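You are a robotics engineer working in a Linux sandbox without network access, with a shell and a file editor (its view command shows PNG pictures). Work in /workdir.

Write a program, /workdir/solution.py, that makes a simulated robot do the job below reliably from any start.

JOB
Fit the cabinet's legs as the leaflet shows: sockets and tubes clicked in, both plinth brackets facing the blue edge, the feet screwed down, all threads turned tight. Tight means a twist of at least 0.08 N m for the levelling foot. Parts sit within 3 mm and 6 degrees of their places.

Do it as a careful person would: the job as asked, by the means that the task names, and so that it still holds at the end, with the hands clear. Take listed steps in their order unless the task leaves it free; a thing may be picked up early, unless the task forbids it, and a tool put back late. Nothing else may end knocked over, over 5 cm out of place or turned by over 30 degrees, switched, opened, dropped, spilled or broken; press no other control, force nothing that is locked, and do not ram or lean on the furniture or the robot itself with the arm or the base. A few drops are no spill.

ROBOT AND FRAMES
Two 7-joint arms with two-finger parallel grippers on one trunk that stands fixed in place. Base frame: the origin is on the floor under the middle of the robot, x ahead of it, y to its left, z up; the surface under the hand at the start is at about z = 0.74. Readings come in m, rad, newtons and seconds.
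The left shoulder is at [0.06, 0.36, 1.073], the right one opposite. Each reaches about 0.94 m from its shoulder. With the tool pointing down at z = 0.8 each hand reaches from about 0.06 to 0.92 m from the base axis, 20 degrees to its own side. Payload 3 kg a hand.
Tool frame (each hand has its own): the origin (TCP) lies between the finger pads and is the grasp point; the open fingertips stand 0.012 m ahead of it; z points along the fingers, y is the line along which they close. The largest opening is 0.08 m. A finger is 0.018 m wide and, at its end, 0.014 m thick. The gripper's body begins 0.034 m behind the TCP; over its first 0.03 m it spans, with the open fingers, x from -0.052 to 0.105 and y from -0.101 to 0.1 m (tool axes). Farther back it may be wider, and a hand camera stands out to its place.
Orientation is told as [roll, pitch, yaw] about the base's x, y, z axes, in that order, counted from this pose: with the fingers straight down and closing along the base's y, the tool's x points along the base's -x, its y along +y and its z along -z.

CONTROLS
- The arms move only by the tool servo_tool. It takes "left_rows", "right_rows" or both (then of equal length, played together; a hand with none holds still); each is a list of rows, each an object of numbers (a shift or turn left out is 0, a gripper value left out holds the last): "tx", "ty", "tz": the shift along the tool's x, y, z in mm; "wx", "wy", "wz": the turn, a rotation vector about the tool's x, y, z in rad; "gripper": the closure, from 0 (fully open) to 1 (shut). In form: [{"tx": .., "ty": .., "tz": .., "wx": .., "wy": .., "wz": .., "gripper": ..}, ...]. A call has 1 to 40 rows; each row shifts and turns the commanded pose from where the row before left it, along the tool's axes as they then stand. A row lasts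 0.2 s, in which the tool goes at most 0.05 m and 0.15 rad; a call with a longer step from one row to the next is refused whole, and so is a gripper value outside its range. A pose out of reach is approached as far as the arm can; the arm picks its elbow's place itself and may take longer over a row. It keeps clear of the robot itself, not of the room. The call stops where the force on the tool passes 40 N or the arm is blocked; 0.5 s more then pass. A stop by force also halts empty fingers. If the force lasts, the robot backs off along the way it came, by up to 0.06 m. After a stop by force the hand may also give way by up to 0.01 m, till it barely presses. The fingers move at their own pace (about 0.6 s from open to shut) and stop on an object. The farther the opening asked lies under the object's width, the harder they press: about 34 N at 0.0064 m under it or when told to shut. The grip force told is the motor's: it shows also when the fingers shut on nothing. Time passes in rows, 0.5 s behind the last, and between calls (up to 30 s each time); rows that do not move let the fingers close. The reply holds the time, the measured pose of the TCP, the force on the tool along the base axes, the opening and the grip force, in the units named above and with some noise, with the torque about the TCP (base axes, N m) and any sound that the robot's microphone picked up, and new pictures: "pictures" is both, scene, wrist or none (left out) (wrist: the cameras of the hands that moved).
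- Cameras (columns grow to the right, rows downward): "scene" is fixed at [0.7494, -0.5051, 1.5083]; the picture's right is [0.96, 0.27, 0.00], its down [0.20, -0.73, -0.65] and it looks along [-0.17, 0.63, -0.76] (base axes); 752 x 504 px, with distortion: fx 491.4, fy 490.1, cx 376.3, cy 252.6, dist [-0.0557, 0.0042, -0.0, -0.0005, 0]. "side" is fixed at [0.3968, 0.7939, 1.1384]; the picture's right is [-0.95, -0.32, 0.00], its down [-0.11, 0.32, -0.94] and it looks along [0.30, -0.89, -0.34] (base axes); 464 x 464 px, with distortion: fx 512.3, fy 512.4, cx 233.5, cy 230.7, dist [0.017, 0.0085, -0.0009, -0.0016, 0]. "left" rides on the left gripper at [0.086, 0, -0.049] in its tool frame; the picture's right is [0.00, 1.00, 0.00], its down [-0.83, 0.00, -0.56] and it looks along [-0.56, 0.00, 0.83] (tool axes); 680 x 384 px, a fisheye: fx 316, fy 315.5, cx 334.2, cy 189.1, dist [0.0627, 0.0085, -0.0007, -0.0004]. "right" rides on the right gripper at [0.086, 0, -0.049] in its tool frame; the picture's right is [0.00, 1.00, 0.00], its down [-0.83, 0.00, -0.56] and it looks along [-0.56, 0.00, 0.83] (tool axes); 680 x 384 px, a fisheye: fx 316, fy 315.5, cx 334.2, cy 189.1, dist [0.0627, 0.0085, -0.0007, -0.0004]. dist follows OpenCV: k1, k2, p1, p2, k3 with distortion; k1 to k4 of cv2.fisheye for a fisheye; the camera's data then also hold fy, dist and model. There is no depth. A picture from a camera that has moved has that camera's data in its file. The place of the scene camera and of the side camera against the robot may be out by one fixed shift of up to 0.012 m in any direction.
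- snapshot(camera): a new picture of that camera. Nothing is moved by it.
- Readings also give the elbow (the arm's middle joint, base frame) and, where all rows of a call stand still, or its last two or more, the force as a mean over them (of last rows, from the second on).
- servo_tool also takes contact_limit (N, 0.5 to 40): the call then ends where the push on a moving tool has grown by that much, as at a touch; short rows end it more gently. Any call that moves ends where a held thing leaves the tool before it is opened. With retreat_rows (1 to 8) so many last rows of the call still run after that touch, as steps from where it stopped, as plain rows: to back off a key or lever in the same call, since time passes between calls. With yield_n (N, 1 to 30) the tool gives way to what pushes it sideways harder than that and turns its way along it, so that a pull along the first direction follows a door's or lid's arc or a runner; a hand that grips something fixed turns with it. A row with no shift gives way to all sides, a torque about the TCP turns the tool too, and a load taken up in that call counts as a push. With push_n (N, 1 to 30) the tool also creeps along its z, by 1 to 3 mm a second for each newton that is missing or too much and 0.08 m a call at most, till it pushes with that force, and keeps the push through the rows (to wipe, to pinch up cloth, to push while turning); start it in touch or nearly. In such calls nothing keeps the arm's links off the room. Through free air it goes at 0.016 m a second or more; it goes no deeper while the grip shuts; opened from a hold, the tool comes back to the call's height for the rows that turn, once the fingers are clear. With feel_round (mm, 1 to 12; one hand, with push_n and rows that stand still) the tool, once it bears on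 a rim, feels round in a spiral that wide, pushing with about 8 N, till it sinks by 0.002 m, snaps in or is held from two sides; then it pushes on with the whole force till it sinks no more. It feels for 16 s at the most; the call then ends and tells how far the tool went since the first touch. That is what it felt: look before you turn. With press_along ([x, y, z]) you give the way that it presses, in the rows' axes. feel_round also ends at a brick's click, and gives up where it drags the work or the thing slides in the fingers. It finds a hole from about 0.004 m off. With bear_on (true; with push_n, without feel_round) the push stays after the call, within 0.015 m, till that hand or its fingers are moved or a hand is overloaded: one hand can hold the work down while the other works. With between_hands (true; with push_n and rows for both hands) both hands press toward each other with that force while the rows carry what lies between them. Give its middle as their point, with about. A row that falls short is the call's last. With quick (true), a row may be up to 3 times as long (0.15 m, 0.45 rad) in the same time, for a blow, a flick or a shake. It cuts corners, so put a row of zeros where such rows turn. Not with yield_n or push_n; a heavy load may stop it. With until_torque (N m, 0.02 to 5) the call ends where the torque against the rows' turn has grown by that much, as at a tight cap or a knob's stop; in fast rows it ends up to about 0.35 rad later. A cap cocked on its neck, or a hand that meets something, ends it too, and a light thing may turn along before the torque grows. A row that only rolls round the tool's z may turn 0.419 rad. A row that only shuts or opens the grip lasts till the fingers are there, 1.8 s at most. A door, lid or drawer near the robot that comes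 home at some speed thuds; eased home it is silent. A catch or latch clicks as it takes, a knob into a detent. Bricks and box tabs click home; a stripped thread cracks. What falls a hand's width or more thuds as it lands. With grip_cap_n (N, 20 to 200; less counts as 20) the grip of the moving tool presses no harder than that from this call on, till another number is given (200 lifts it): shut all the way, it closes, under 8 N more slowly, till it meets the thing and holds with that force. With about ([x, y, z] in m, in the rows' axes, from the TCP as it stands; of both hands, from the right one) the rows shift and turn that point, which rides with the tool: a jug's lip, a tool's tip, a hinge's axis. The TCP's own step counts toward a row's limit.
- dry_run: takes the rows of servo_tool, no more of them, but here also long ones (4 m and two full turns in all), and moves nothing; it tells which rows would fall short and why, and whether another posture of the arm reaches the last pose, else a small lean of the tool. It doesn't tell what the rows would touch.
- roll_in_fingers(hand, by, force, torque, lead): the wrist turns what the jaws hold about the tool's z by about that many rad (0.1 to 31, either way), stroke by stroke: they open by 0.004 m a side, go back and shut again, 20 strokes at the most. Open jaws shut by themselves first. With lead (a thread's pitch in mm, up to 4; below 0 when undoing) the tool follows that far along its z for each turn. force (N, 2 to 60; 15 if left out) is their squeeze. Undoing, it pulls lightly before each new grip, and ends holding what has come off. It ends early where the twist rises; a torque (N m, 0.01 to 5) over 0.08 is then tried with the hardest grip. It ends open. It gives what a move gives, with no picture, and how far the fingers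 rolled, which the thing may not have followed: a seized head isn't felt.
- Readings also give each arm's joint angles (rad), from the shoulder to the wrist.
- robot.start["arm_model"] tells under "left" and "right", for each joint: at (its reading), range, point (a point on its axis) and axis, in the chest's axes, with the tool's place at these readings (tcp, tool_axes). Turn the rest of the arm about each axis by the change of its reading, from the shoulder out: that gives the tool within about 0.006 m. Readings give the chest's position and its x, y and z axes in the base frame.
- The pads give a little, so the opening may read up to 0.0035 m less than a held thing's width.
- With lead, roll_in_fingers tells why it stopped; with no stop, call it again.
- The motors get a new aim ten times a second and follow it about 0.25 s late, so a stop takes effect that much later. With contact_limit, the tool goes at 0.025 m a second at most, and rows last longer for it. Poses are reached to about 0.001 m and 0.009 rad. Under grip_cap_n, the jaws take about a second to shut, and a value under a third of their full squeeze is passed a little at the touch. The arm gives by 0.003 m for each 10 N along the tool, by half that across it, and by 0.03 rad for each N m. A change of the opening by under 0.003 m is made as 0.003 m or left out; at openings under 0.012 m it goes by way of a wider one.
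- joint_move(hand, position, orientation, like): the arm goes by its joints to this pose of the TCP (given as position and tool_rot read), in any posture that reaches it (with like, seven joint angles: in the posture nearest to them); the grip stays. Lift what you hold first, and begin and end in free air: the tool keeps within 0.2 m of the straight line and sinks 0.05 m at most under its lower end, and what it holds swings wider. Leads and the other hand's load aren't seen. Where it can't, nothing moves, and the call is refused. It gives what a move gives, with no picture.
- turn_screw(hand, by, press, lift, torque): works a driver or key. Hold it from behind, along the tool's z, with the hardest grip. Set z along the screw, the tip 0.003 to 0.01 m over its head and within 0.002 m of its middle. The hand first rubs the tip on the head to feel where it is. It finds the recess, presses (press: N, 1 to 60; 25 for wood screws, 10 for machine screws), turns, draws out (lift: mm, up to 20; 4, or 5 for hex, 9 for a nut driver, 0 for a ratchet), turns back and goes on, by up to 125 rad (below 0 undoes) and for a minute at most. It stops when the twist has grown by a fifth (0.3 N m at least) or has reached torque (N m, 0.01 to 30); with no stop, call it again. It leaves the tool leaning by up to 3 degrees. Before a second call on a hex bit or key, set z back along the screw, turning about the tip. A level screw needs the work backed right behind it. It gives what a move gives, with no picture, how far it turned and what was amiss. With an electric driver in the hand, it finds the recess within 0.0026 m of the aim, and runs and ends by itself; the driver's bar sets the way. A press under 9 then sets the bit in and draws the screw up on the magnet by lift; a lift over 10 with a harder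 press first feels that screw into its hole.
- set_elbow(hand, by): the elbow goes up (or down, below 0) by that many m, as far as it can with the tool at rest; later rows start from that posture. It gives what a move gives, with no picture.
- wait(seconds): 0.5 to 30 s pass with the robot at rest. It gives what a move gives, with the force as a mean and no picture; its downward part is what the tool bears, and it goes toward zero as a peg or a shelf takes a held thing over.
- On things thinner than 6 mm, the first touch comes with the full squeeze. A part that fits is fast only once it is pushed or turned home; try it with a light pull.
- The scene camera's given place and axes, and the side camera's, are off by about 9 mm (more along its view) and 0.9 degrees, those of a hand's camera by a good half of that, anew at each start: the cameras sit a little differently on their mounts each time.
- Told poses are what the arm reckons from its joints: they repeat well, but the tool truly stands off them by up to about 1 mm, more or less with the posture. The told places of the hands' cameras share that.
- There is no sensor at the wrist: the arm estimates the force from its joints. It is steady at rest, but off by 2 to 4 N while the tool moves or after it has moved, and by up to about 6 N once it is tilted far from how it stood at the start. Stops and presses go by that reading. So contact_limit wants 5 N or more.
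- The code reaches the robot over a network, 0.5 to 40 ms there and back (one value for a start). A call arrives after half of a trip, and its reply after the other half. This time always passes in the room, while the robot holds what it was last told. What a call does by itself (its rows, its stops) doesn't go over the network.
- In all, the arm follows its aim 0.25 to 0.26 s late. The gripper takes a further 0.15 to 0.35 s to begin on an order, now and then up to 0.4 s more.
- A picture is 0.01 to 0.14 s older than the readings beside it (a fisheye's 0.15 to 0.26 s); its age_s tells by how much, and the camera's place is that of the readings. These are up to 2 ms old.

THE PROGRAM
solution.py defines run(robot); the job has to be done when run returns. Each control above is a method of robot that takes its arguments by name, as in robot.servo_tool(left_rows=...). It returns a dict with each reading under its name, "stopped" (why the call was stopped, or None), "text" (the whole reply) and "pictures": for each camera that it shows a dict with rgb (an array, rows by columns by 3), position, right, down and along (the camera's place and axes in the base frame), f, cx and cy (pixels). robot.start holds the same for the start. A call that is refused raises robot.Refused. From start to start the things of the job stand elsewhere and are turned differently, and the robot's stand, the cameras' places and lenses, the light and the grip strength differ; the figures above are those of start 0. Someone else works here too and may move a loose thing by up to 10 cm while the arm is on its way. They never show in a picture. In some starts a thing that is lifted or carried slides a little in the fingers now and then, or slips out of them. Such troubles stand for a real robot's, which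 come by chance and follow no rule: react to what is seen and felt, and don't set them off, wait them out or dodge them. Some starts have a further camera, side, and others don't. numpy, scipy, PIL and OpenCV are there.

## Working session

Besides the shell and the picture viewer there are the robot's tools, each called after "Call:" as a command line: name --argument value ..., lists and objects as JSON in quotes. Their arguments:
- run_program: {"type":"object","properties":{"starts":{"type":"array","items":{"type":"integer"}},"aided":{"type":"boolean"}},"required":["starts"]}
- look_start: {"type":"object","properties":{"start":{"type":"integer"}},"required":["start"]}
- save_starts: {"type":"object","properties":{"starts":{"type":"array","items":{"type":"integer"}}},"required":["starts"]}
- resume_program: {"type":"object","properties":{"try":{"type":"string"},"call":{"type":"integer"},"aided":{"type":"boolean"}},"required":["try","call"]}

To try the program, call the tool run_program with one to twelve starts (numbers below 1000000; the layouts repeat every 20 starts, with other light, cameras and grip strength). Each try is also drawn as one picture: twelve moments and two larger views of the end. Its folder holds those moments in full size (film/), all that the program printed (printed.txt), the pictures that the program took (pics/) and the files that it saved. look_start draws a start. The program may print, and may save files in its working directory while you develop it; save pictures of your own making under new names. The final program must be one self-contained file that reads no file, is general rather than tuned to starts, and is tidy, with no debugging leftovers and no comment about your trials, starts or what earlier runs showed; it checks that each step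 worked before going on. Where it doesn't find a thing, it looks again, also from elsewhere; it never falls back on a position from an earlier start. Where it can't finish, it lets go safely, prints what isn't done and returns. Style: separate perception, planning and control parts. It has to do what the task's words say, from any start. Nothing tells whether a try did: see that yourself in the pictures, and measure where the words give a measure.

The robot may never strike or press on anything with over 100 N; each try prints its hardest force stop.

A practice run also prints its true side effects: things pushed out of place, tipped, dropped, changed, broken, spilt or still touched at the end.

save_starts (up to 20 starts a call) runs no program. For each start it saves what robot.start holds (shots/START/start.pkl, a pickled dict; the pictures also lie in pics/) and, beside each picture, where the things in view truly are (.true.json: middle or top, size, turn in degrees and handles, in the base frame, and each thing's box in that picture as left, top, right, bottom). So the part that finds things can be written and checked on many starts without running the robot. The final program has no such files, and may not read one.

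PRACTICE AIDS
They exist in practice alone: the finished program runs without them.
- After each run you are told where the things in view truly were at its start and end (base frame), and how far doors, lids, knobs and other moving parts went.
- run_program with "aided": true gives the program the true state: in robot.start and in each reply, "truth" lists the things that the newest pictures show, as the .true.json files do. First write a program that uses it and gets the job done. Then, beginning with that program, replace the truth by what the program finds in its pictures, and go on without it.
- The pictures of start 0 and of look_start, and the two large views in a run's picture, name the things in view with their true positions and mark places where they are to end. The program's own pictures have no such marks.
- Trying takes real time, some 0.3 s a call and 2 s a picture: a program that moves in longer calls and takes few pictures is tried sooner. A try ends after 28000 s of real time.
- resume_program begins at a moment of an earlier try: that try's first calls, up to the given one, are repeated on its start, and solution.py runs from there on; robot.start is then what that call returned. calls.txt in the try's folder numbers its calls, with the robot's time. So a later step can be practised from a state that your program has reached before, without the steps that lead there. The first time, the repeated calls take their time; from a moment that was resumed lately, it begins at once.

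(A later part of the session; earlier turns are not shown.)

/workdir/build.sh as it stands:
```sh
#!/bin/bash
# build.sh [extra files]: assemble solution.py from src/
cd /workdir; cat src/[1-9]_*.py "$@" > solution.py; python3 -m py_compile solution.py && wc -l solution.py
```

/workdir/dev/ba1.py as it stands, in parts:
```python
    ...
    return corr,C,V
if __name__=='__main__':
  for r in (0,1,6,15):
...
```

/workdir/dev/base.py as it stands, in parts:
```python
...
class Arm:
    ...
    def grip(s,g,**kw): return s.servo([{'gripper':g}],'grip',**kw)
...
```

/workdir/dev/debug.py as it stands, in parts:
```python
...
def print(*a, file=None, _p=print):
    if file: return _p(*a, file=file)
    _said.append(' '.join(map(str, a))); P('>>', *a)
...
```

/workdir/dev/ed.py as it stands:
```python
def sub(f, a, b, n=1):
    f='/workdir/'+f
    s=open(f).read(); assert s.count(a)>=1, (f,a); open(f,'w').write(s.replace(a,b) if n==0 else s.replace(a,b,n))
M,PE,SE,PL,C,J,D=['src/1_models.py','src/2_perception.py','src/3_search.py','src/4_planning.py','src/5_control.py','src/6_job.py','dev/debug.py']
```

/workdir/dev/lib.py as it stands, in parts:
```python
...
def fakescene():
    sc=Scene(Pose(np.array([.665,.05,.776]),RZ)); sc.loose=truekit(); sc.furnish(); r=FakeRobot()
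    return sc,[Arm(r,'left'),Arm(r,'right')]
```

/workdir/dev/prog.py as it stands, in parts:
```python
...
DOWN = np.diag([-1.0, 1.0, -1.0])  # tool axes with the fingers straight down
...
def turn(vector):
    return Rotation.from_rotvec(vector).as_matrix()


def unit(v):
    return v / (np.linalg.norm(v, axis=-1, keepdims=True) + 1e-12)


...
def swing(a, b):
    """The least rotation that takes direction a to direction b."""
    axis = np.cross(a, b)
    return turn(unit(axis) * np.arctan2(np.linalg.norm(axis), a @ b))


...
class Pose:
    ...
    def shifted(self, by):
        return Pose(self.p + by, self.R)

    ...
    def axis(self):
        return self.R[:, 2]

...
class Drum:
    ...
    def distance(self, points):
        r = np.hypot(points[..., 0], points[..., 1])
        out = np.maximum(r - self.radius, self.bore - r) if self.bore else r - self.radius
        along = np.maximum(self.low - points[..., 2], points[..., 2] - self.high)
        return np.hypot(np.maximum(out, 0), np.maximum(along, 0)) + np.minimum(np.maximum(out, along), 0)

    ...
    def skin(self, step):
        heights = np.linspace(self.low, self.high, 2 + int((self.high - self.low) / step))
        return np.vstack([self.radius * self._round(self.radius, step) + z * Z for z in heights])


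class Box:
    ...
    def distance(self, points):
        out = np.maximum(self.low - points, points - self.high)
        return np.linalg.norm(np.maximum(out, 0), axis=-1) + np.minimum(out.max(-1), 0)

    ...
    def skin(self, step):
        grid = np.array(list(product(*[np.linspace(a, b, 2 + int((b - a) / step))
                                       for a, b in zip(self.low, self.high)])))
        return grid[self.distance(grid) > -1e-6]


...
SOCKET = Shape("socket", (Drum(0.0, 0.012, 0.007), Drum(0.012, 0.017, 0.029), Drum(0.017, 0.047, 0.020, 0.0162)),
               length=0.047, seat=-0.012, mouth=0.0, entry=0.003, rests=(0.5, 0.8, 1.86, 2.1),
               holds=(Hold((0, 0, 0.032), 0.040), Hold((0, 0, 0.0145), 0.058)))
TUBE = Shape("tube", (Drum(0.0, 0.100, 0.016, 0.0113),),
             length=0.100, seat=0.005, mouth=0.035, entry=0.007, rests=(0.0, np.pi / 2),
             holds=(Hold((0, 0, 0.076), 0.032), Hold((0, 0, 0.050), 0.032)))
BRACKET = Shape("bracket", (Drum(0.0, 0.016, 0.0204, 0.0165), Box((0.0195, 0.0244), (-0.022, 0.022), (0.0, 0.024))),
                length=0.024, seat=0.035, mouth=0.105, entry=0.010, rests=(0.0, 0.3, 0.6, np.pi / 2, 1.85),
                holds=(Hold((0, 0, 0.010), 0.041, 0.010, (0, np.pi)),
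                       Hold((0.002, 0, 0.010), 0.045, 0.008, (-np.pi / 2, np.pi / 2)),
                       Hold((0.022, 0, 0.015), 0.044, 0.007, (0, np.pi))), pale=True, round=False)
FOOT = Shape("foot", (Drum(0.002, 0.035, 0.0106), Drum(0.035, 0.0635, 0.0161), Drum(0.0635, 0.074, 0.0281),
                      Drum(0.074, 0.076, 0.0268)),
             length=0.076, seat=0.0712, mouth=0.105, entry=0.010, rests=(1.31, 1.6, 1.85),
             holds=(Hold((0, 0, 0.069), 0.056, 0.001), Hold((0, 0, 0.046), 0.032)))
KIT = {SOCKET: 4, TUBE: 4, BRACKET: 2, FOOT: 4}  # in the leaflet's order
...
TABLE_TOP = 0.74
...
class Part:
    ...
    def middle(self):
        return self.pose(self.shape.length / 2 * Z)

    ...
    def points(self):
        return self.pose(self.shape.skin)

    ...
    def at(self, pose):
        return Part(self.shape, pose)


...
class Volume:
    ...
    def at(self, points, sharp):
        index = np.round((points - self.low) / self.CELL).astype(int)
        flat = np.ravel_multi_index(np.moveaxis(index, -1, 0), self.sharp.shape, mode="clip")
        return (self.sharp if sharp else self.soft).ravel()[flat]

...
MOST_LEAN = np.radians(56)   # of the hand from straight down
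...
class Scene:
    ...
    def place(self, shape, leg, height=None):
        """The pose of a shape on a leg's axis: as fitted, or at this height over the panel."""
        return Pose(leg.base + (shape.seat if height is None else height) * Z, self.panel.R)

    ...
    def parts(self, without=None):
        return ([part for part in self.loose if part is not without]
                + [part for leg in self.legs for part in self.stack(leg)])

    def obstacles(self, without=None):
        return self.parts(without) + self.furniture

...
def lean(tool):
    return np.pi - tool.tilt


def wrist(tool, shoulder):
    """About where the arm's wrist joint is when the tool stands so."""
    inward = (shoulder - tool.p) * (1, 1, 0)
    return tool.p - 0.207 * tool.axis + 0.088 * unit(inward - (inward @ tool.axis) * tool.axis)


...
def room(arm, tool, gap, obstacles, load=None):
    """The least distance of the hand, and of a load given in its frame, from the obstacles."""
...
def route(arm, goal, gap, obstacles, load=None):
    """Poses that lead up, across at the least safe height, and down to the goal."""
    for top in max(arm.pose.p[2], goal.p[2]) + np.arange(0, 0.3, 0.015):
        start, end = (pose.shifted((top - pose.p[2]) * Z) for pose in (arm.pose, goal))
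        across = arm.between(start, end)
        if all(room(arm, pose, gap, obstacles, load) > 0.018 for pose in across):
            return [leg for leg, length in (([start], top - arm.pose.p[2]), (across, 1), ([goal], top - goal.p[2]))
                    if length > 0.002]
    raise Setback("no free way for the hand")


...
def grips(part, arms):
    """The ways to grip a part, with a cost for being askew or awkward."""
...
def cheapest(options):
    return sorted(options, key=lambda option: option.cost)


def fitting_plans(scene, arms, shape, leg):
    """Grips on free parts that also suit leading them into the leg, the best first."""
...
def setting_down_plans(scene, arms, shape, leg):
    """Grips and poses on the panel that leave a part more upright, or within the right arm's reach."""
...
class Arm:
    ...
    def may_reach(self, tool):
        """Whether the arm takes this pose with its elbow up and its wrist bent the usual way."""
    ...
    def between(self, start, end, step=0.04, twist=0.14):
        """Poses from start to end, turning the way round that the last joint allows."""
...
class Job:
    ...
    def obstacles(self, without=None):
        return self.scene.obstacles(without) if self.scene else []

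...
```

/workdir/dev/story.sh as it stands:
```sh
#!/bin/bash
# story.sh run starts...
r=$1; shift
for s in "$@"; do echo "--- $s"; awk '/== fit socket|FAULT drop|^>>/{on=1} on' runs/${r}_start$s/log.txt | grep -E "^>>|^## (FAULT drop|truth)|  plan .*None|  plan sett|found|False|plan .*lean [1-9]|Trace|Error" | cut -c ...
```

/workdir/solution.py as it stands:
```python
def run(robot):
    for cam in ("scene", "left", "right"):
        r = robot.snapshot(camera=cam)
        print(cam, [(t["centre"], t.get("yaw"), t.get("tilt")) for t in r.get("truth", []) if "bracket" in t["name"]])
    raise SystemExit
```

Call:
resume_program --try "runs/015_start6" --call 250 --aided true

```text
start 6: the program ran to its end; ended at 676 s after 3 calls; force stops 1, the hardest at 40 N; side effects: none; picture: runs/018_start6/film.png
truly, at the start (base frame, m): plinth bracket middle [0.788, 0.308, 0.77], turned -90.0 degrees; plinth bracket middle [0.788, -0.208, 0.77], turned -90.0 degrees; leg socket middle [0.54, 0.263, 0.783], turned -90.0 degrees; leg socket middle [0.63, 0.263, 0.783], turned -90.0 degrees; leg socket middle [0.54, 0.353, 0.783], turned -90.0 degrees; leg socket middle [0.63, 0.353, 0.783], turned -90.0 degrees; leg tube middle [0.715, 0.263, 0.808], turned -90.0 degrees; leg tube middle [0.715, 0.353, 0.808], turned -90.0 degrees; leg tube middle [0.715, -0.163, 0.808], turned -90.0 degrees; leg tube middle [0.715, -0.253, 0.808], turned -90.0 degrees; levelling foot middle [0.54, -0.163, 0.796], turned -90.0 degrees; levelling foot middle [0.63, -0.163, 0.796], turned -90.0 degrees; levelling foot middle [0.54, -0.253, 0.796], turned -90.0 degrees; levelling foot middle [0.63, -0.253, 0.796], turned -90.0 degrees; cabinet floor panel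 middle [0.665, 0.05, 0.767], turned -90.0 degrees; cabinet legs board middle [0.66, 0.05, 0.76], turned -90.0 degrees
truly, at the end (base frame, m): plinth bracket middle [0.572, 0.15, 0.823], turned -90.0 degrees; plinth bracket middle [0.573, -0.049, 0.823], turned -103.0 degrees; leg socket middle [0.755, -0.05, 0.788], turned -103.0 degrees; leg socket middle [0.574, -0.05, 0.788], turned -138.0 degrees; leg socket middle [0.575, 0.15, 0.788], turned -93.0 degrees; leg socket middle [0.755, 0.15, 0.788], turned -95.0 degrees; leg tube middle [0.755, 0.15, 0.831], turned -95.0 degrees; leg tube middle [0.575, 0.15, 0.831], turned -89.0 degrees; leg tube middle [0.754, -0.05, 0.831], turned -83.0 degrees; leg tube middle [0.574, -0.05, 0.831], turned -86.0 degrees; levelling foot middle [0.755, 0.15, 0.885], turned -83.0 degrees; levelling foot middle [0.63, -0.163, 0.796], turned -90.0 degrees; levelling foot middle [0.54, -0.253, 0.796], turned -90.0 degrees; levelling foot middle [0.63, -0.253, 0.796], turned -90.0 degrees; cabinet floor panel middle [0.665, 0.05, 0.767], turned -90.0 degrees; cabinet legs board middle [0.66, 0.05, 0.76], turned -90.0 degrees
scene [([0.572, 0.15, 0.823], -90.0, 0), ([0.573, -0.049, 0.823], -103.0, 0)]
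left [([0.572, 0.15, 0.823], -90.0, 0), ([0.573, -0.049, 0.823], -103.0, 0)]
right [([0.572, 0.15, 0.823], -90.0, 0), ([0.573, -0.049, 0.823], -103.0, 0)]
```

```bash
cd /workdir/dev; cat > t14.py <<'E'
from lib import *
sc,arms=fakescene()
sc.loose=[]
for l in sc.legs: l.fitted=list(l.needs)
for leg in sc.legs[:2]:
  goal=sc.place(BRACKET,leg)
  for arm in arms:
    for th in range(20,52,4):
      R=goal.R@turn(np.pi*Z)@turn(-np.radians(th)*Y)@DOWN
      tip=goal(np.array([.0244,0,.012]))
      tool=Pose(tip-R@np.array([-.010,0,.012]),R)
      out = wrist(tool, arm.shoulder) - arm.shoulder; length=np.linalg.norm(out)
      slope = (np.arcsin(out[2] / length) - arm.crook - np.arccos((arm.fore ** 2 + length ** 2 - arm.upper ** 2) / (2 * arm.fore * length)))
      under = np.sin(slope) * unit(out * (1, 1, 0)) - np.cos(slope) * Z
      obs=[o for o in sc.obstacles() if o.shape is not BRACKET]
      print(leg.name,arm.side,th,arm.may_reach(tool),'bend %.2f'%(tool.axis@under),'room %.1f'%(1e3*room(arm,tool,.014,obs)),'nofoot %.1f'%(1e3*room(arm,tool,.014,[o for o in obs if o.shape is not FOOT])))
E
python3 t14.py
```

```text
leg 1 left 20 True bend 0.24 room -7.6 nofoot 2.5
leg 1 left 24 True bend 0.16 room -7.5 nofoot 4.1
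leg 1 left 28 True bend 0.08 room -4.5 nofoot 7.5
leg 1 left 32 False bend 0.00 room -0.3 nofoot 10.8
leg 1 left 36 False bend -0.07 room 4.2 nofoot 12.1
leg 1 left 40 False bend -0.14 room 8.8 nofoot 14.6
leg 1 left 44 False bend -0.21 room 13.5 nofoot 17.7
leg 1 left 48 False bend -0.28 room 18.2 nofoot 21.3
leg 1 right 20 True bend 0.10 room -7.6 nofoot 2.5
leg 1 right 24 False bend 0.01 room -7.5 nofoot 4.1
leg 1 right 28 False bend -0.08 room -4.5 nofoot 7.5
leg 1 right 32 False bend -0.17 room -0.3 nofoot 10.8
leg 1 right 36 False bend -0.25 room 4.2 nofoot 12.1
leg 1 right 40 False bend -0.33 room 8.8 nofoot 14.6
leg 1 right 44 False bend -0.41 room 13.5 nofoot 17.7
leg 1 right 48 False bend -0.47 room 18.2 nofoot 21.3
leg 2 left 20 False bend -0.02 room -7.6 nofoot 2.5
leg 2 left 24 False bend -0.12 room -7.5 nofoot 4.1
leg 2 left 28 False bend -0.23 room -4.5 nofoot 7.5
leg 2 left 32 False bend -0.32 room -0.3 nofoot 10.8
leg 2 left 36 False bend -0.42 room 4.2 nofoot 12.1
leg 2 left 40 False bend -0.50 room 8.8 nofoot 14.6
leg 2 left 44 False bend -0.58 room 13.5 nofoot 17.7
leg 2 left 48 False bend -0.65 room 18.2 nofoot 21.3
leg 2 right 20 True bend 0.40 room -7.6 nofoot 2.5
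leg 2 right 24 True bend 0.33 room -7.5 nofoot 4.1
leg 2 right 28 True bend 0.26 room -4.5 nofoot 7.5
leg 2 right 32 True bend 0.19 room -0.3 nofoot 10.8
leg 2 right 36 True bend 0.12 room 4.2 nofoot 12.1
leg 2 right 40 False bend 0.05 room 8.8 nofoot 14.6
leg 2 right 44 False bend -0.02 room 13.5 nofoot 17.7
leg 2 right 48 False bend -0.08 room 18.2 nofoot 21.3
```

```bash
cd /workdir; grep -h " entered bracket" runs/01[0-5]_*/log.txt | grep -v sight_ | cut -c1-120; grep -c "square" runs/01[0-5]_*/log.txt | grep -v ":0"
```

```text
     entered bracket over seat [-1.8 -0.5  2. ] yaw -1.1 true-fit [-1.7  1.3 -1.7] tilt 0 yaw -91.0
     entered bracket over seat [-1.3 -0.5  1.3] yaw -0.6 true-fit [-1.3  0.9 -0.7] tilt 0 yaw -90.0
     entered bracket over seat [-0.3 -0.6 -1.3] yaw -0.7 true-fit [-2.3  1.1  1.8] tilt 0 yaw -91.0
     entered bracket over seat [ 1.5 -0.1 -0.6] yaw -2.8 true-fit [-3.6  1.1  1.8] tilt 0 yaw -93.0
     entered bracket over seat [ 1.1 -0.7 -1. ] yaw -0.1 true-fit [-4.3  1.   2.2] tilt 0 yaw -90.0
     entered bracket over seat [-0.1 -1.  -1.3] yaw 0.8 true-fit [-2.1 -0.3  2.1] tilt 0 yaw -89.0
     entered bracket over seat [ 0.1 -1.2 -1.5] yaw -0.2 true-fit [-4.   1.2  1.7] tilt 0 yaw -90.0
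     entered bracket over seat [-0.9 -0.2  2.3] yaw 1.0 true-fit [-1.7  2.2 -2.1] tilt 0 yaw -90.0
     entered bracket over seat [-2.6  1.2  4.7] yaw -0.6 true-fit [-0.3 -0.6 -3.8] tilt 0 yaw -89.0
     entered bracket over seat [ 1.5 -1.7 -0.9] yaw -3.3 true-fit [-4.5  1.2  1.2] tilt 0 yaw -93.0
     entered bracket over seat [ 1.4 -0.2 -1.1] yaw 0.4 true-fit [-3.5 -0.2  1.3] tilt 0 yaw -90.0
     entered bracket over seat [ 0.4  0.1 -0.8] yaw -1.1 true-fit [-2.7  0.7  1.7] tilt 0 yaw -91.0
     entered bracket over seat [0.7 0.  0.3] yaw 0.7 true-fit [-2.   0.5  0.6] tilt 0 yaw -90.0
     entered bracket over seat [ 0.7  0.4 -0.2] yaw -0.2 true-fit [-3.2  1.3  0.7] tilt 0 yaw -90.0
     entered bracket over seat [ 1.1 -0.5  0.2] yaw -0.6 true-fit [-1.  -0.3  0.5] tilt 0 yaw -91.0
     entered bracket over seat [ 0.9  0.2 -0.4] yaw -0.8 true-fit [-2.9  1.2  0.7] tilt 0 yaw -91.0
     entered bracket over seat [ 1.  -0.2 -0.1] yaw -0.2 true-fit [-1.2  0.3  1. ] tilt 0 yaw -90.0
     entered bracket over seat [ 0.  -0.3 -1.1] yaw -0.0 true-fit [-2.4  0.9  2. ] tilt 0 yaw -90.0
     entered bracket over seat [ 0.9  0.4 -0.8] yaw -0.4 true-fit [-2.3 -0.1  2.3] tilt 0 yaw -90.0
     entered bracket over seat [ 0.1  0.5 -0.3] yaw 0.1 true-fit [-3.6  0.6  1.8] tilt 0 yaw -90.0
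     entered bracket over seat [ 0.5 -0.3  1.4] yaw -3.1 true-fit [-1.2  0.2 -1.2] tilt 0 yaw -94.0
runs/014_start6/log.txt:1
```

```bash
cd /workdir; W=200 dev/story.sh 015 2 3 4 5; grep -n "found bracket" runs/015_start9/log.txt; grep -n "recheck bracket" runs/015_start9/log.txt | tail -3;  awk '/== fit bracket leg 1/{on=1} on' runs/015_start9/log.txt | head -5
```

```text
--- 2
## FAULT drop tube 4
## truth [([0.715, 0.263, 0.808], 0, -90.0), ([0.715, 0.353, 0.808], 0, -90.0), ([0.752, -0.185, 0.774], 90, 167.0), ([0.715, -0.253, 0.808], 0, -90.0)]
>> tube on leg 3: the part slipped out of the fingers
     found bracket [ 797.7 -214.8  757.6] tilt 0 true-fit [-1.7  1.8  0.4] tilt 0 yaw -103.0
     found tube [ 742.4 -235.5  773. ] tilt 89 true-fit [-0.4  1.6  0.4] tilt 90 yaw 167.0
## FAULT drop tube 4
## truth [([0.715, 0.263, 0.808], 0, -90.0), ([0.715, 0.353, 0.808], 0, -90.0), ([0.763, -0.187, 0.774], 90, 167.0), ([0.681, -0.179, 0.808], 0, -83.0)]
>> tube on leg 3: the part slipped out of the fingers
     found tube [ 680.7 -180.   757.3] tilt 0 true-fit [0.3 1.  0.7] tilt 0 yaw -83.0
     found tube [ 774.1 -140.   774.6] tilt 91 true-fit [-0.4  1.8 -0.1] tilt 90 yaw 167.0
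## FAULT drop tube 6
## truth [([0.734, 0.23, 0.79], 93, 162.0), ([0.715, 0.353, 0.808], 0, -90.0), ([0.764, -0.187, 0.774], 90, 167.0), ([0.755, -0.05, 0.831], 0, -80.0)]
>> tube on leg 4: the part slipped out of the fingers
     found tube [747.9 180.  792.8] tilt 93 true-fit [-0.3  2.  -0.2] tilt 93 yaw 162.0
  plan fitting_plans 0.2s None
  plan setting_down_plans 0.1s None
== fit tube leg 1 False calls 186 t 422.7
  plan fitting_plans 0.2s None
  plan setting_down_plans 0.2s None
== fit tube leg 2 False calls 186 t 422.7
>> Not done: tube on leg 1, bracket on leg 1, foot on leg 1, tube on leg 2, bracket on leg 2, foot on leg 2
--- 3
## FAULT drop tube 2
## truth [([0.715, 0.263, 0.808], 0, -90.0), ([0.715, 0.353, 0.808], 0, -90.0), ([0.715, -0.163, 0.808], 0, -89.0), ([0.715, -0.253, 0.808], 0, -90.0)]
>> tube on leg 3: the part slipped out of the fingers
     found tube [ 715.5 -164.3  758. ] tilt 0 true-fit [-0.5  1.3  0. ] tilt 0 yaw -89.0
## FAULT drop tube 5
## truth [([0.729, 0.232, 0.79], 93, -172.0), ([0.715, 0.353, 0.808], 0, -90.0), ([0.755, -0.05, 0.831], 0, -82.0), ([0.715, -0.253, 0.808], 0, -90.0)]
>> tube on leg 4: the part slipped out of the fingers
     found tube [988.3 100.3 959.8] tilt 0 true-fit [-233.3 -150.3 -178.8] tilt 0 yaw -82.0
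  plan fitting_plans 0.0s None
  plan setting_down_plans 0.0s None
== fit tube leg 2 False calls 185 t 430.8
>> Not done: tube on leg 2, bracket on leg 2, foot on leg 2
--- 4
## FAULT drop tube 8
## truth [([0.755, 0.15, 0.831], 0, -96.0), ([0.629, 0.24, 0.79], 92, -24.0), ([0.755, -0.05, 0.831], 0, -82.0), ([0.575, -0.05, 0.831], 0, -86.0)]
>> tube on leg 2: the part slipped out of the fingers
     found tube [651.9 283.9 787.3] tilt 88 true-fit [0.2 0.4 1. ] tilt 92 yaw -24.0
  plan fitting_plans 0.1s None
  plan setting_down_plans 0.1s None
== fit tube leg 2 False calls 178 t 396.8
## FAULT drop bracket 7
## truth [([0.788, 0.308, 0.77], 0, -90.0), ([0.691, -0.151, 0.778], 23, -93.0)]
>> bracket on leg 1: the part slipped out of the fingers
     found bracket [ 698.2 -152.3  767.8] tilt 25 true-fit [-2.2  0.9 -0.7] tilt 23 yaw -93.0
## FAULT drop bracket 9
## truth [([0.691, 0.148, 0.788], 0, -91.0), ([0.691, -0.151, 0.778], 23, -93.0)]
>> bracket on leg 1: the part slipped out of the fingers
     found bracket [692.4 148.3 775.6] tilt 0 true-fit [-1.4 -0.3  0.4] tilt 0 yaw -91.0
>> Not done: tube on leg 2, bracket on leg 2, foot on leg 2
--- 5
## FAULT drop socket 4
## truth [([0.755, -0.051, 0.787], 0, -102.0), ([0.621, 0.225, 0.786], 4, -104.0), ([0.54, 0.353, 0.783], 0, -90.0), ([0.63, 0.353, 0.783], 0, -90.0)]
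>> socket on leg 1: the part slipped out of the fingers
     found socket [621.4 223.8 761.7] tilt 0 true-fit [-0.4  1.2  0.8] tilt 4 yaw -104.0
## FAULT drop tube 0
## truth [([0.755, 0.149, 0.831], 0, -92.0), ([0.715, 0.353, 0.808], 0, -90.0), ([0.755, -0.051, 0.831], 0, -86.0), ([0.715, -0.253, 0.808], 0, -93.0)]
>> tube on leg 1: the part slipped out of the fingers
     found tube [ 715.7 -254.5  757.8] tilt 0 true-fit [-0.7  1.5  0.2] tilt 0 yaw -93.0
## FAULT drop tube 11
## truth [([0.755, 0.15, 0.831], 0, -92.0), ([0.575, 0.139, 0.853], 14, -117.0), ([0.755, -0.05, 0.831], 0, -86.0), ([0.575, -0.05, 0.831], 0, -85.0)]
>> tube on leg 2: the part slipped out of the fingers
     found tube [574.1 120.9 922.5] tilt 166 true-fit [  0.2   6.3 -21. ] tilt 14 yaw -117.0
  plan fitting_plans 0.1s None
  plan setting_down_plans 4.3s ('left', array([574.1, 120.9, 922.5]), 'tilt 166 lean 46 skew 120 w 32')
     found tube [667.7  61.  792.5] tilt 91 true-fit [-0.9  1.1  0. ] tilt 90 yaw 177.0
  plan fitting_plans 0.1s None
  plan setting_down_plans 0.1s None
== fit tube leg 2 False calls 224 t 522.1
>> bracket on leg 1: the part slipped out of the fingers
     found bracket [ 796.5 -206.6  783.1] tilt 91 true-fit [-0.6  1.  -2.9] tilt 90 yaw -83.0
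>> Not done: tube on leg 2, bracket on leg 2, foot on leg 2
34:     found bracket [ 789.5 -207.3  758.1] tilt 0 true-fit [-1.5 -0.7 -0.1] tilt 0 yaw -90.0
35:     found bracket [789.1 308.7 758.1] tilt 0 true-fit [-1.1 -0.7 -0.1] tilt 0 yaw -90.0
358:     recheck bracket d=[ 0.9 -0.  -0.4] rot=[0. 0. 0.] sup=0.89 true-fit [-2.  -0.7  0.3] tilt 0 yaw -90.0
383:     recheck bracket d=[-0.8  0.2  0.3] rot=[0.  0.  0.2] sup=0.85 true-fit [-1.2 -0.9 -0. ] tilt 0 yaw -90.0
== fit bracket leg 1 True calls 302 t 701.1
  plan fitting_plans 0.1s None
  plan setting_down_plans 0.0s None
== fit bracket leg 2 False calls 302 t 701.1
 706.3 r park<make_way          p=[ 441.8 -480.9 1075. ] r=[-0.4  0.1  0.1] F=[-0.2 -1.5  0.3] g=79.9 q=[-0.6 -0.4  1.1 -0. ]   
```

```bash
cd /workdir/dev; cat > t15.py <<'E'
from lib import *
sc,arms=fakescene()
sc.loose=[p for p in sc.loose if p.shape in (FOOT,BRACKET)]
for l in sc.legs: l.fitted=[SOCKET,TUBE]
sc.legs[1].fitted=[SOCKET]
for d in (0,np.pi):
  R=turn((np.pi/2+d)*Z)@turn(np.pi/2*Y)
  t=Part(TUBE,Pose(np.array([.668,.05,.7925])-R[:,2]*.05,R)); sc.loose.append(t)
  G=[g for g in grips(t,arms) if g.hold.tilt>=np.pi-MOST_LEAN]
  for g in cheapest(G)[:12]:
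    print(g.arm.side,g.hold.p*1e3,g.tool.axis,g.tool.R[:,0],'self %.1f'%(1e3*room(g.arm,g.tool,g.width+.003,[t])),[(o.shape.name,round(1e3*room(g.arm,g.tool,g.opening,[o]),1)) for o in sc.obstacles(t) if room(g.arm,g.tool,g.opening,[o])<.012])
  sc.loose.remove(t)
E
python3 t15.py
```

```text
left [-2.12  0.   78.12] [-0.   -0.71 -0.71] [ 0.    0.71 -0.71] self 4.5 [('socket', np.float64(-0.8)), ('socket', np.float64(0.9)), ('tube', np.float64(-2.2)), ('wood', np.float64(10.1)), ('wood', np.float64(-7.9)), ('wood', np.float64(-19.9)), ('panel', np.float64(-15.0)), ('wood', np.float64(7.7))]
left [-2.12  0.   52.12] [-0.   -0.71 -0.71] [ 0.    0.71 -0.71] self -1.5 [('socket', np.float64(11.2)), ('socket', np.float64(10.7)), ('tube', np.float64(-2.3)), ('wood', np.float64(10.1)), ('wood', np.float64(-7.9)), ('wood', np.float64(-19.9)), ('panel', np.float64(-25.9))]
left [-2.05 -0.55 78.12] [-0.18 -0.71 -0.68] [-0.18  0.71 -0.68] self 4.5 [('socket', np.float64(9.3)), ('socket', np.float64(-2.0)), ('tube', np.float64(-2.1)), ('wood', np.float64(6.9)), ('wood', np.float64(-11.1)), ('wood', np.float64(-23.1)), ('panel', np.float64(-21.3)), ('wood', np.float64(6.6))]
left [-2.05 -0.55 52.12] [-0.18 -0.71 -0.68] [-0.18  0.71 -0.68] self -1.5 [('socket', np.float64(-0.7)), ('tube', np.float64(-1.2)), ('wood', np.float64(6.9)), ('wood', np.float64(-11.1)), ('wood', np.float64(-23.1)), ('panel', np.float64(-29.1))]
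left [-1.84 -1.06 78.12] [-0.35 -0.71 -0.61] [-0.35  0.71 -0.61] self 4.5 [('socket', np.float64(-3.9)), ('tube', np.float64(-0.9)), ('wood', np.float64(3.4)), ('wood', np.float64(-14.6)), ('wood', np.float64(-28.9)), ('panel', np.float64(-46.9)), ('wood', np.float64(3.2))]
left [-1.84 -1.06 52.12] [-0.35 -0.71 -0.61] [-0.35  0.71 -0.61] self -1.5 [('socket', np.float64(-1.7)), ('tube', np.float64(-2.3)), ('wood', np.float64(3.4)), ('wood', np.float64(-14.6)), ('wood', np.float64(-28.9)), ('panel', np.float64(-46.9))]
right [-1.84  1.06 52.12] [ 0.35 -0.71 -0.61] [-0.35 -0.71  0.61] self -1.5 [('socket', np.float64(-1.7)), ('tube', np.float64(6.6)), ('wood', np.float64(3.4)), ('wood', np.float64(-14.6)), ('wood', np.float64(-28.9)), ('panel', np.float64(-46.9))]
right [-2.12  0.   78.12] [ 0.    0.71 -0.71] [-0.   -0.71 -0.71] self 4.5 [('socket', np.float64(-0.8)), ('tube', np.float64(-2.3)), ('socket', np.float64(0.9)), ('tube', np.float64(-2.2)), ('wood', np.float64(10.1)), ('wood', np.float64(-7.9)), ('wood', np.float64(-19.9)), ('panel', np.float64(-15.0)), ('wood', np.float64(2.5))]
right [-2.12  0.   52.12] [ 0.    0.71 -0.71] [-0.   -0.71 -0.71] self -1.5 [('socket', np.float64(11.2)), ('tube', np.float64(-1.5)), ('socket', np.float64(10.7)), ('tube', np.float64(-2.3)), ('wood', np.float64(10.1)), ('wood', np.float64(-7.9)), ('wood', np.float64(-19.9)), ('panel', np.float64(-25.9))]
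left [-2.12  0.   52.12] [-0.    0.71 -0.71] [0.   0.71 0.71] self -1.5 [('socket', np.float64(11.2)), ('tube', np.float64(-1.5)), ('socket', np.float64(10.7)), ('tube', np.float64(-2.3)), ('panel', np.float64(8.7))]
right [-2.05  0.55 78.12] [-0.18  0.71 -0.68] [-0.18 -0.71 -0.68] self 4.5 [('socket', np.float64(9.3)), ('tube', np.float64(-1.9)), ('socket', np.float64(-2.0)), ('tube', np.float64(-2.1)), ('wood', np.float64(6.9)), ('wood', np.float64(-11.1)), ('wood', np.float64(-23.1)), ('panel', np.float64(-21.3)), ('wood', np.float64(2.5))]
left [-2.05 -0.55 78.12] [ 0.18  0.71 -0.68] [-0.18  0.71  0.68] self 4.5 [('socket', np.float64(-2.0)), ('tube', np.float64(-2.3)), ('socket', np.float64(8.3)), ('tube', np.float64(-1.8)), ('wood', np.float64(10.6)), ('wood', np.float64(-3.3)), ('panel', np.float64(-21.3))]
right [-2.05  0.55 52.12] [-0.18  0.71 -0.68] [-0.18 -0.71 -0.68] self -1.5 [('tube', np.float64(-0.4)), ('socket', np.float64(-0.7)), ('tube', np.float64(-1.2)), ('wood', np.float64(6.9)), ('wood', np.float64(-11.1)), ('wood', np.float64(-23.1)), ('panel', np.float64(-29.1))]
left [-2.05 -0.55 52.12] [ 0.18  0.71 -0.68] [-0.18  0.71  0.68] self -1.5 [('socket', np.float64(-1.7)), ('tube', np.float64(-1.7)), ('tube', np.float64(-0.6)), ('wood', np.float64(10.6)), ('wood', np.float64(-3.3)), ('panel', np.float64(-21.3))]
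right [-1.84  1.06 78.12] [-0.35  0.71 -0.61] [-0.35 -0.71 -0.61] self 4.5 [('tube', np.float64(0.2)), ('socket', np.float64(-3.9)), ('tube', np.float64(-0.9)), ('wood', np.float64(3.4)), ('wood', np.float64(-14.6)), ('wood', np.float64(-28.9)), ('panel', np.float64(-46.9)), ('wood', np.float64(2.5))]
left [-1.84 -1.06 78.12] [ 0.35  0.71 -0.61] [-0.35  0.71  0.61] self 4.5 [('foot', np.float64(11.4)), ('socket', np.float64(-1.9)), ('tube', np.float64(-1.9)), ('tube', np.float64(-1.5)), ('wood', np.float64(3.4)), ('wood', np.float64(-14.6)), ('wood', np.float64(-28.9)), ('panel', np.float64(-46.9))]
left [-1.84 -1.06 52.12] [ 0.35  0.71 -0.61] [-0.35  0.71  0.61] self -1.5 [('socket', np.float64(-1.7)), ('tube', np.float64(-4.8)), ('tube', np.float64(6.6)), ('wood', np.float64(3.4)), ('wood', np.float64(-14.6)), ('wood', np.float64(-28.9)), ('panel', np.float64(-46.9))]
right [-1.84  1.06 52.12] [-0.35  0.71 -0.61] [-0.35 -0.71 -0.61] self -1.5 [('socket', np.float64(-1.7)), ('tube', np.float64(-2.3)), ('wood', np.float64(3.4)), ('wood', np.float64(-14.6)), ('wood', np.float64(-28.9)), ('panel', np.float64(-46.9))]
```

View /workdir/start0/pics/000_scene.png

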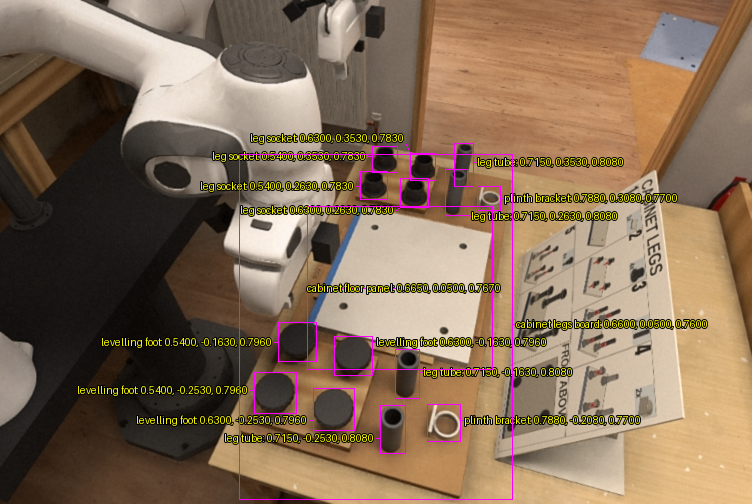

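```bash
cd /workdir; for d in runs/00[6-9]_* runs/01[0-5]_*; do [ -f $d/log.txt ] && echo "$d picks $(grep -c 'close_on<pick' $d/log.txt) left-the-tool $(grep -c 'left the tool' $d/log.txt) $(grep -h -B1 'left the tool' $d/log.txt | cut -c1-60 | tr '\n' '|')"; done | awk '$3>0'; python3 - <<'E'
import cv2,glob,numpy as np
ims=[cv2.resize(cv2.imread(f'/workdir/shots/{i}/pics/000_scene.png') if glob.glob(f'/workdir/shots/{i}/pics/000_scene.png') else cv2.imread(glob.glob(f'/workdir/shots/{i}/pics/*scene*.png')[0]),(376,252)) for i in range(20)]
cv2.imwrite('/workdir/dev/a.png',np.vstack([np.hstack(ims[i*4:i*4+4]) for i in range(5)]))
E
```

```text
runs/012_start0 picks 3 left-the-tool 0 
runs/013_start0 picks 7 left-the-tool 0 
runs/013_start1 picks 6 left-the-tool 0 
runs/014_start1 picks 12 left-the-tool 0 
runs/014_start2 picks 12 left-the-tool 0 
runs/014_start3 picks 12 left-the-tool 0 
runs/014_start4 picks 12 left-the-tool 0 
runs/014_start5 picks 14 left-the-tool 0 
runs/014_start6 picks 11 left-the-tool 0 
runs/014_start7 picks 11 left-the-tool 0 
runs/014_start8 picks 14 left-the-tool 0 
runs/015_start1 picks 15 left-the-tool 0 
runs/015_start2 picks 11 left-the-tool 0 
runs/015_start3 picks 13 left-the-tool 0 
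runs/015_start4 picks 14 left-the-tool 0 
runs/015_start5 picks 16 left-the-tool 1  541.2 r close_on<pick          p=[ 790.2 -205.2  775.8] r=[| 543.3 r move<carry             p=[ 771.4 -191.8  959.4] r=[|
runs/015_start6 picks 17 left-the-tool 0 
runs/015_start7 picks 17 left-the-tool 0 
runs/015_start9 picks 12 left-the-tool 0 
```

```bash
cd /workdir/dev; python3 - <<'E'
from ed import *
sub(PL,'''    for top in max(arm.pose.p[2], goal.p[2]) + np.arange(0, 0.3, 0.015):
        start, end = (pose.shifted((top - pose.p[2]) * Z) for pose in (arm.pose, goal))
        across = arm.between(start, end)
        if all(room(arm, pose, gap, obstacles, load) > 0.018 for pose in across):
            return [leg for leg, length in (([start], top - arm.pose.p[2]), (across, 1), ([goal], top - goal.p[2]))
                    if length > 0.002]
''','''    for level in np.arange(min(arm.pose.p[2], goal.p[2]), TABLE_TOP + 0.5, 0.015):
        rise, fall = (max(0, level - pose.p[2]) for pose in (arm.pose, goal))
        across = arm.between(arm.pose.shifted(rise * Z), goal.shifted(fall * Z))
        if all(room(arm, pose, gap, obstacles, load) > 0.018 for pose in across):
            return [across[:1]] * (rise > 0.002) + [across] + [[goal]] * (fall > 0.002)
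''')
sub(PL,"[across[:1]] * (rise > 0.002) + [across] + [[goal]] * (fall > 0.002)","[way for way, length in ((across[:1], rise), (across, 1), ([goal], fall)) if length > 0.002]")
E
cat > mc.py <<'E'
from lib import *
import prog
def rests(shape):
    """stable orientations from the convex hull"""
    from scipy.spatial import ConvexHull
    pts=np.vstack([s.skin(0.004) for s in shape.solids]); H=ConvexHull(pts)
    com={'socket':(0,0,.022),'tube':(0,0,.05),'bracket':(.009,0,.0095),'foot':(0,0,.054)}[shape.name]
    return H,np.array(com)
_H={}
def settle(shape,R):
    if shape not in _H: _H[shape]=rests(shape)
    H,com=_H[shape]; V=H.points[H.vertices]-com
    d=-R[2]; h=lambda d:(V@d).max(); rng=np.random.default_rng(0)
    for st in [.04]*60+[.01]*20+[.003]*10:
        c=unit(d+st*unit(rng.normal(size=(24,3)))); hs=(V@c.T).max(0)
        if hs.min()<h(d)-1e-6: d=c[hs.argmin()]
    return swing(R@d,-Z)@R
def drop(sc,shape,xy,R):
    R=settle(shape,R); p=Part(shape,Pose(np.r_[xy,.85]-R@(shape.length/2*Z),R))
    for _ in range(40):
        d=min(f.distance(p.points).min() for f in sc.furniture)
        if d<.0002: break
        p.pose=p.pose.shifted(-d*Z)
    return p
def stage(shape,rng):
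    sc,arms=fakescene(); order=list(KIT); k=order.index(shape)
    for s in order[:k]:
        sc.loose=[p for p in sc.loose if p.shape is not s]
        for l in sc.legs:
            if s in l.needs: l.fitted.append(s)
    legs=[l for l in sc.legs if shape in l.needs]; rng.shuffle(legs)
    own=[p for p in sc.loose if p.shape is shape]; rng.shuffle(own)
    for l in legs[1:]: l.fitted.append(shape)
    sc.loose=[p for p in sc.loose if p.shape is not shape]
    return sc,arms,legs[0],own[0]
def trial(shape,seed,verbose=False):
    rng=np.random.default_rng(seed); sc,arms,leg,home=stage(shape,rng)
    while True:
        s=rng.random()**2; xy=(1-s)*home.pose.p[:2]+s*leg.base[:2]+rng.normal(size=2)*.035
        if not(.5<xy[0]<.82 and -.29<xy[1]<.39): continue
        p=drop(sc,shape,xy,Rotation.random(random_state=rng.integers(1e9)).as_matrix())
        if p.pose.tilt>.1 and p.pose.p[2]<.85 and all(o.distance(p.points).min()>.001 for o in sc.parts()) and sc.furniture[4].distance(p.points).min()>.002: break
    sc.loose.append(p); story=[]; t=time.time()
    for k in range(6):
        story.append('%d@%d,%d'%(np.degrees(p.pose.tilt),*(p.middle[:2]*1e3)))
        pl=next(prog.fitting_plans(sc,arms,shape,leg),None)
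        if pl: story.append('FIT %s lean %d skew %d'%(pl.grip.arm.side[0],np.degrees(lean(pl.grip.tool)),np.degrees(lean(pl.grip.hold)))); ok=True; break
        pl=next(prog.setting_down_plans(sc,arms,shape,leg),None); ok=False
        if not pl: story.append('NONE'); break
        story.append('set %s %d>%d'%(pl.grip.arm.side[0],np.degrees(lean(pl.grip.tool)),np.degrees(lean(pl.goal@pl.grip.hold))))
        p.pose=drop(sc,shape,p.at(pl.goal).middle[:2],pl.goal.R).pose
    return ok,k,f"{shape.name} {seed} {leg.name} {' '.join(story)} {time.time()-t:.0f}s"
if __name__=='__main__':
    if len(sys.argv)>3: prog.MOST_LEAN=np.radians(float(sys.argv[3]))
    for shape in KIT:
        if shape.name[0] not in sys.argv[1]: continue
        R=[trial(shape,s) for s in range(int(sys.argv[2]))]
        for r in R:
            if not r[0] or os.environ.get('V'): print(r[2])
        print('==',shape.name,sum(r[0] for r in R),'of',len(R),'set-downs',np.bincount([r[1] for r in R if r[0]]),flush=True)
E
export OMP_NUM_THREADS=1; (timeout 560 python3 mc.py stbf 12 56 > /tmp/a.txt &  sleep 1; timeout 560 python3 mc.py stbf 12 76 > /tmp/b.txt; wait); grep == /tmp/a.txt; cat /tmp/b.txt
```

```text
== socket 8 of 12 set-downs [5 2 1]
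== tube 0 of 12 set-downs []
== bracket 1 of 12 set-downs [0 1]
== foot 6 of 12 set-downs [6]
socket 1 leg 1 106@640,295 NONE 1s
socket 4 leg 4 106@619,256 NONE 1s
socket 5 leg 4 106@656,319 NONE 1s
socket 8 leg 4 106@626,220 NONE 0s
== socket 8 of 12 set-downs [5 2 1]
tube 0 leg 3 89@711,-189 NONE 1s
tube 3 leg 4 89@685,-126 NONE 0s
tube 5 leg 4 89@758,-133 NONE 1s
tube 6 leg 1 90@722,-98 NONE 1s
tube 7 leg 1 89@691,-277 NONE 0s
tube 8 leg 4 90@658,-9 NONE 1s
tube 9 leg 4 89@734,56 NONE 0s
tube 10 leg 3 90@707,-244 NONE 1s
== tube 4 of 12 set-downs [4]
bracket 0 leg 1 89@796,285 NONE 0s
bracket 1 leg 1 89@732,264 NONE 0s
bracket 2 leg 1 90@664,-97 NONE 0s
bracket 3 leg 2 168@792,279 NONE 0s
bracket 4 leg 2 168@737,290 NONE 0s
bracket 5 leg 2 90@640,40 NONE 0s
bracket 7 leg 1 168@628,81 NONE 0s
bracket 8 leg 2 90@532,128 NONE 0s
bracket 9 leg 1 168@714,-172 set r 18>44 168@665,4 NONE 0s
bracket 10 leg 2 168@753,310 NONE 0s
bracket 11 leg 2 90@779,-136 NONE 0s
== bracket 1 of 12 set-downs [0 1]
foot 2 leg 4 74@604,-120 NONE 1s
foot 8 leg 4 74@626,-9 NONE 1s
foot 9 leg 4 74@721,56 NONE 0s
== foot 9 of 12 set-downs [9]
```

```bash
cd /workdir; ./build.sh dev/debug.py
```

```text
1591 solution.py
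```

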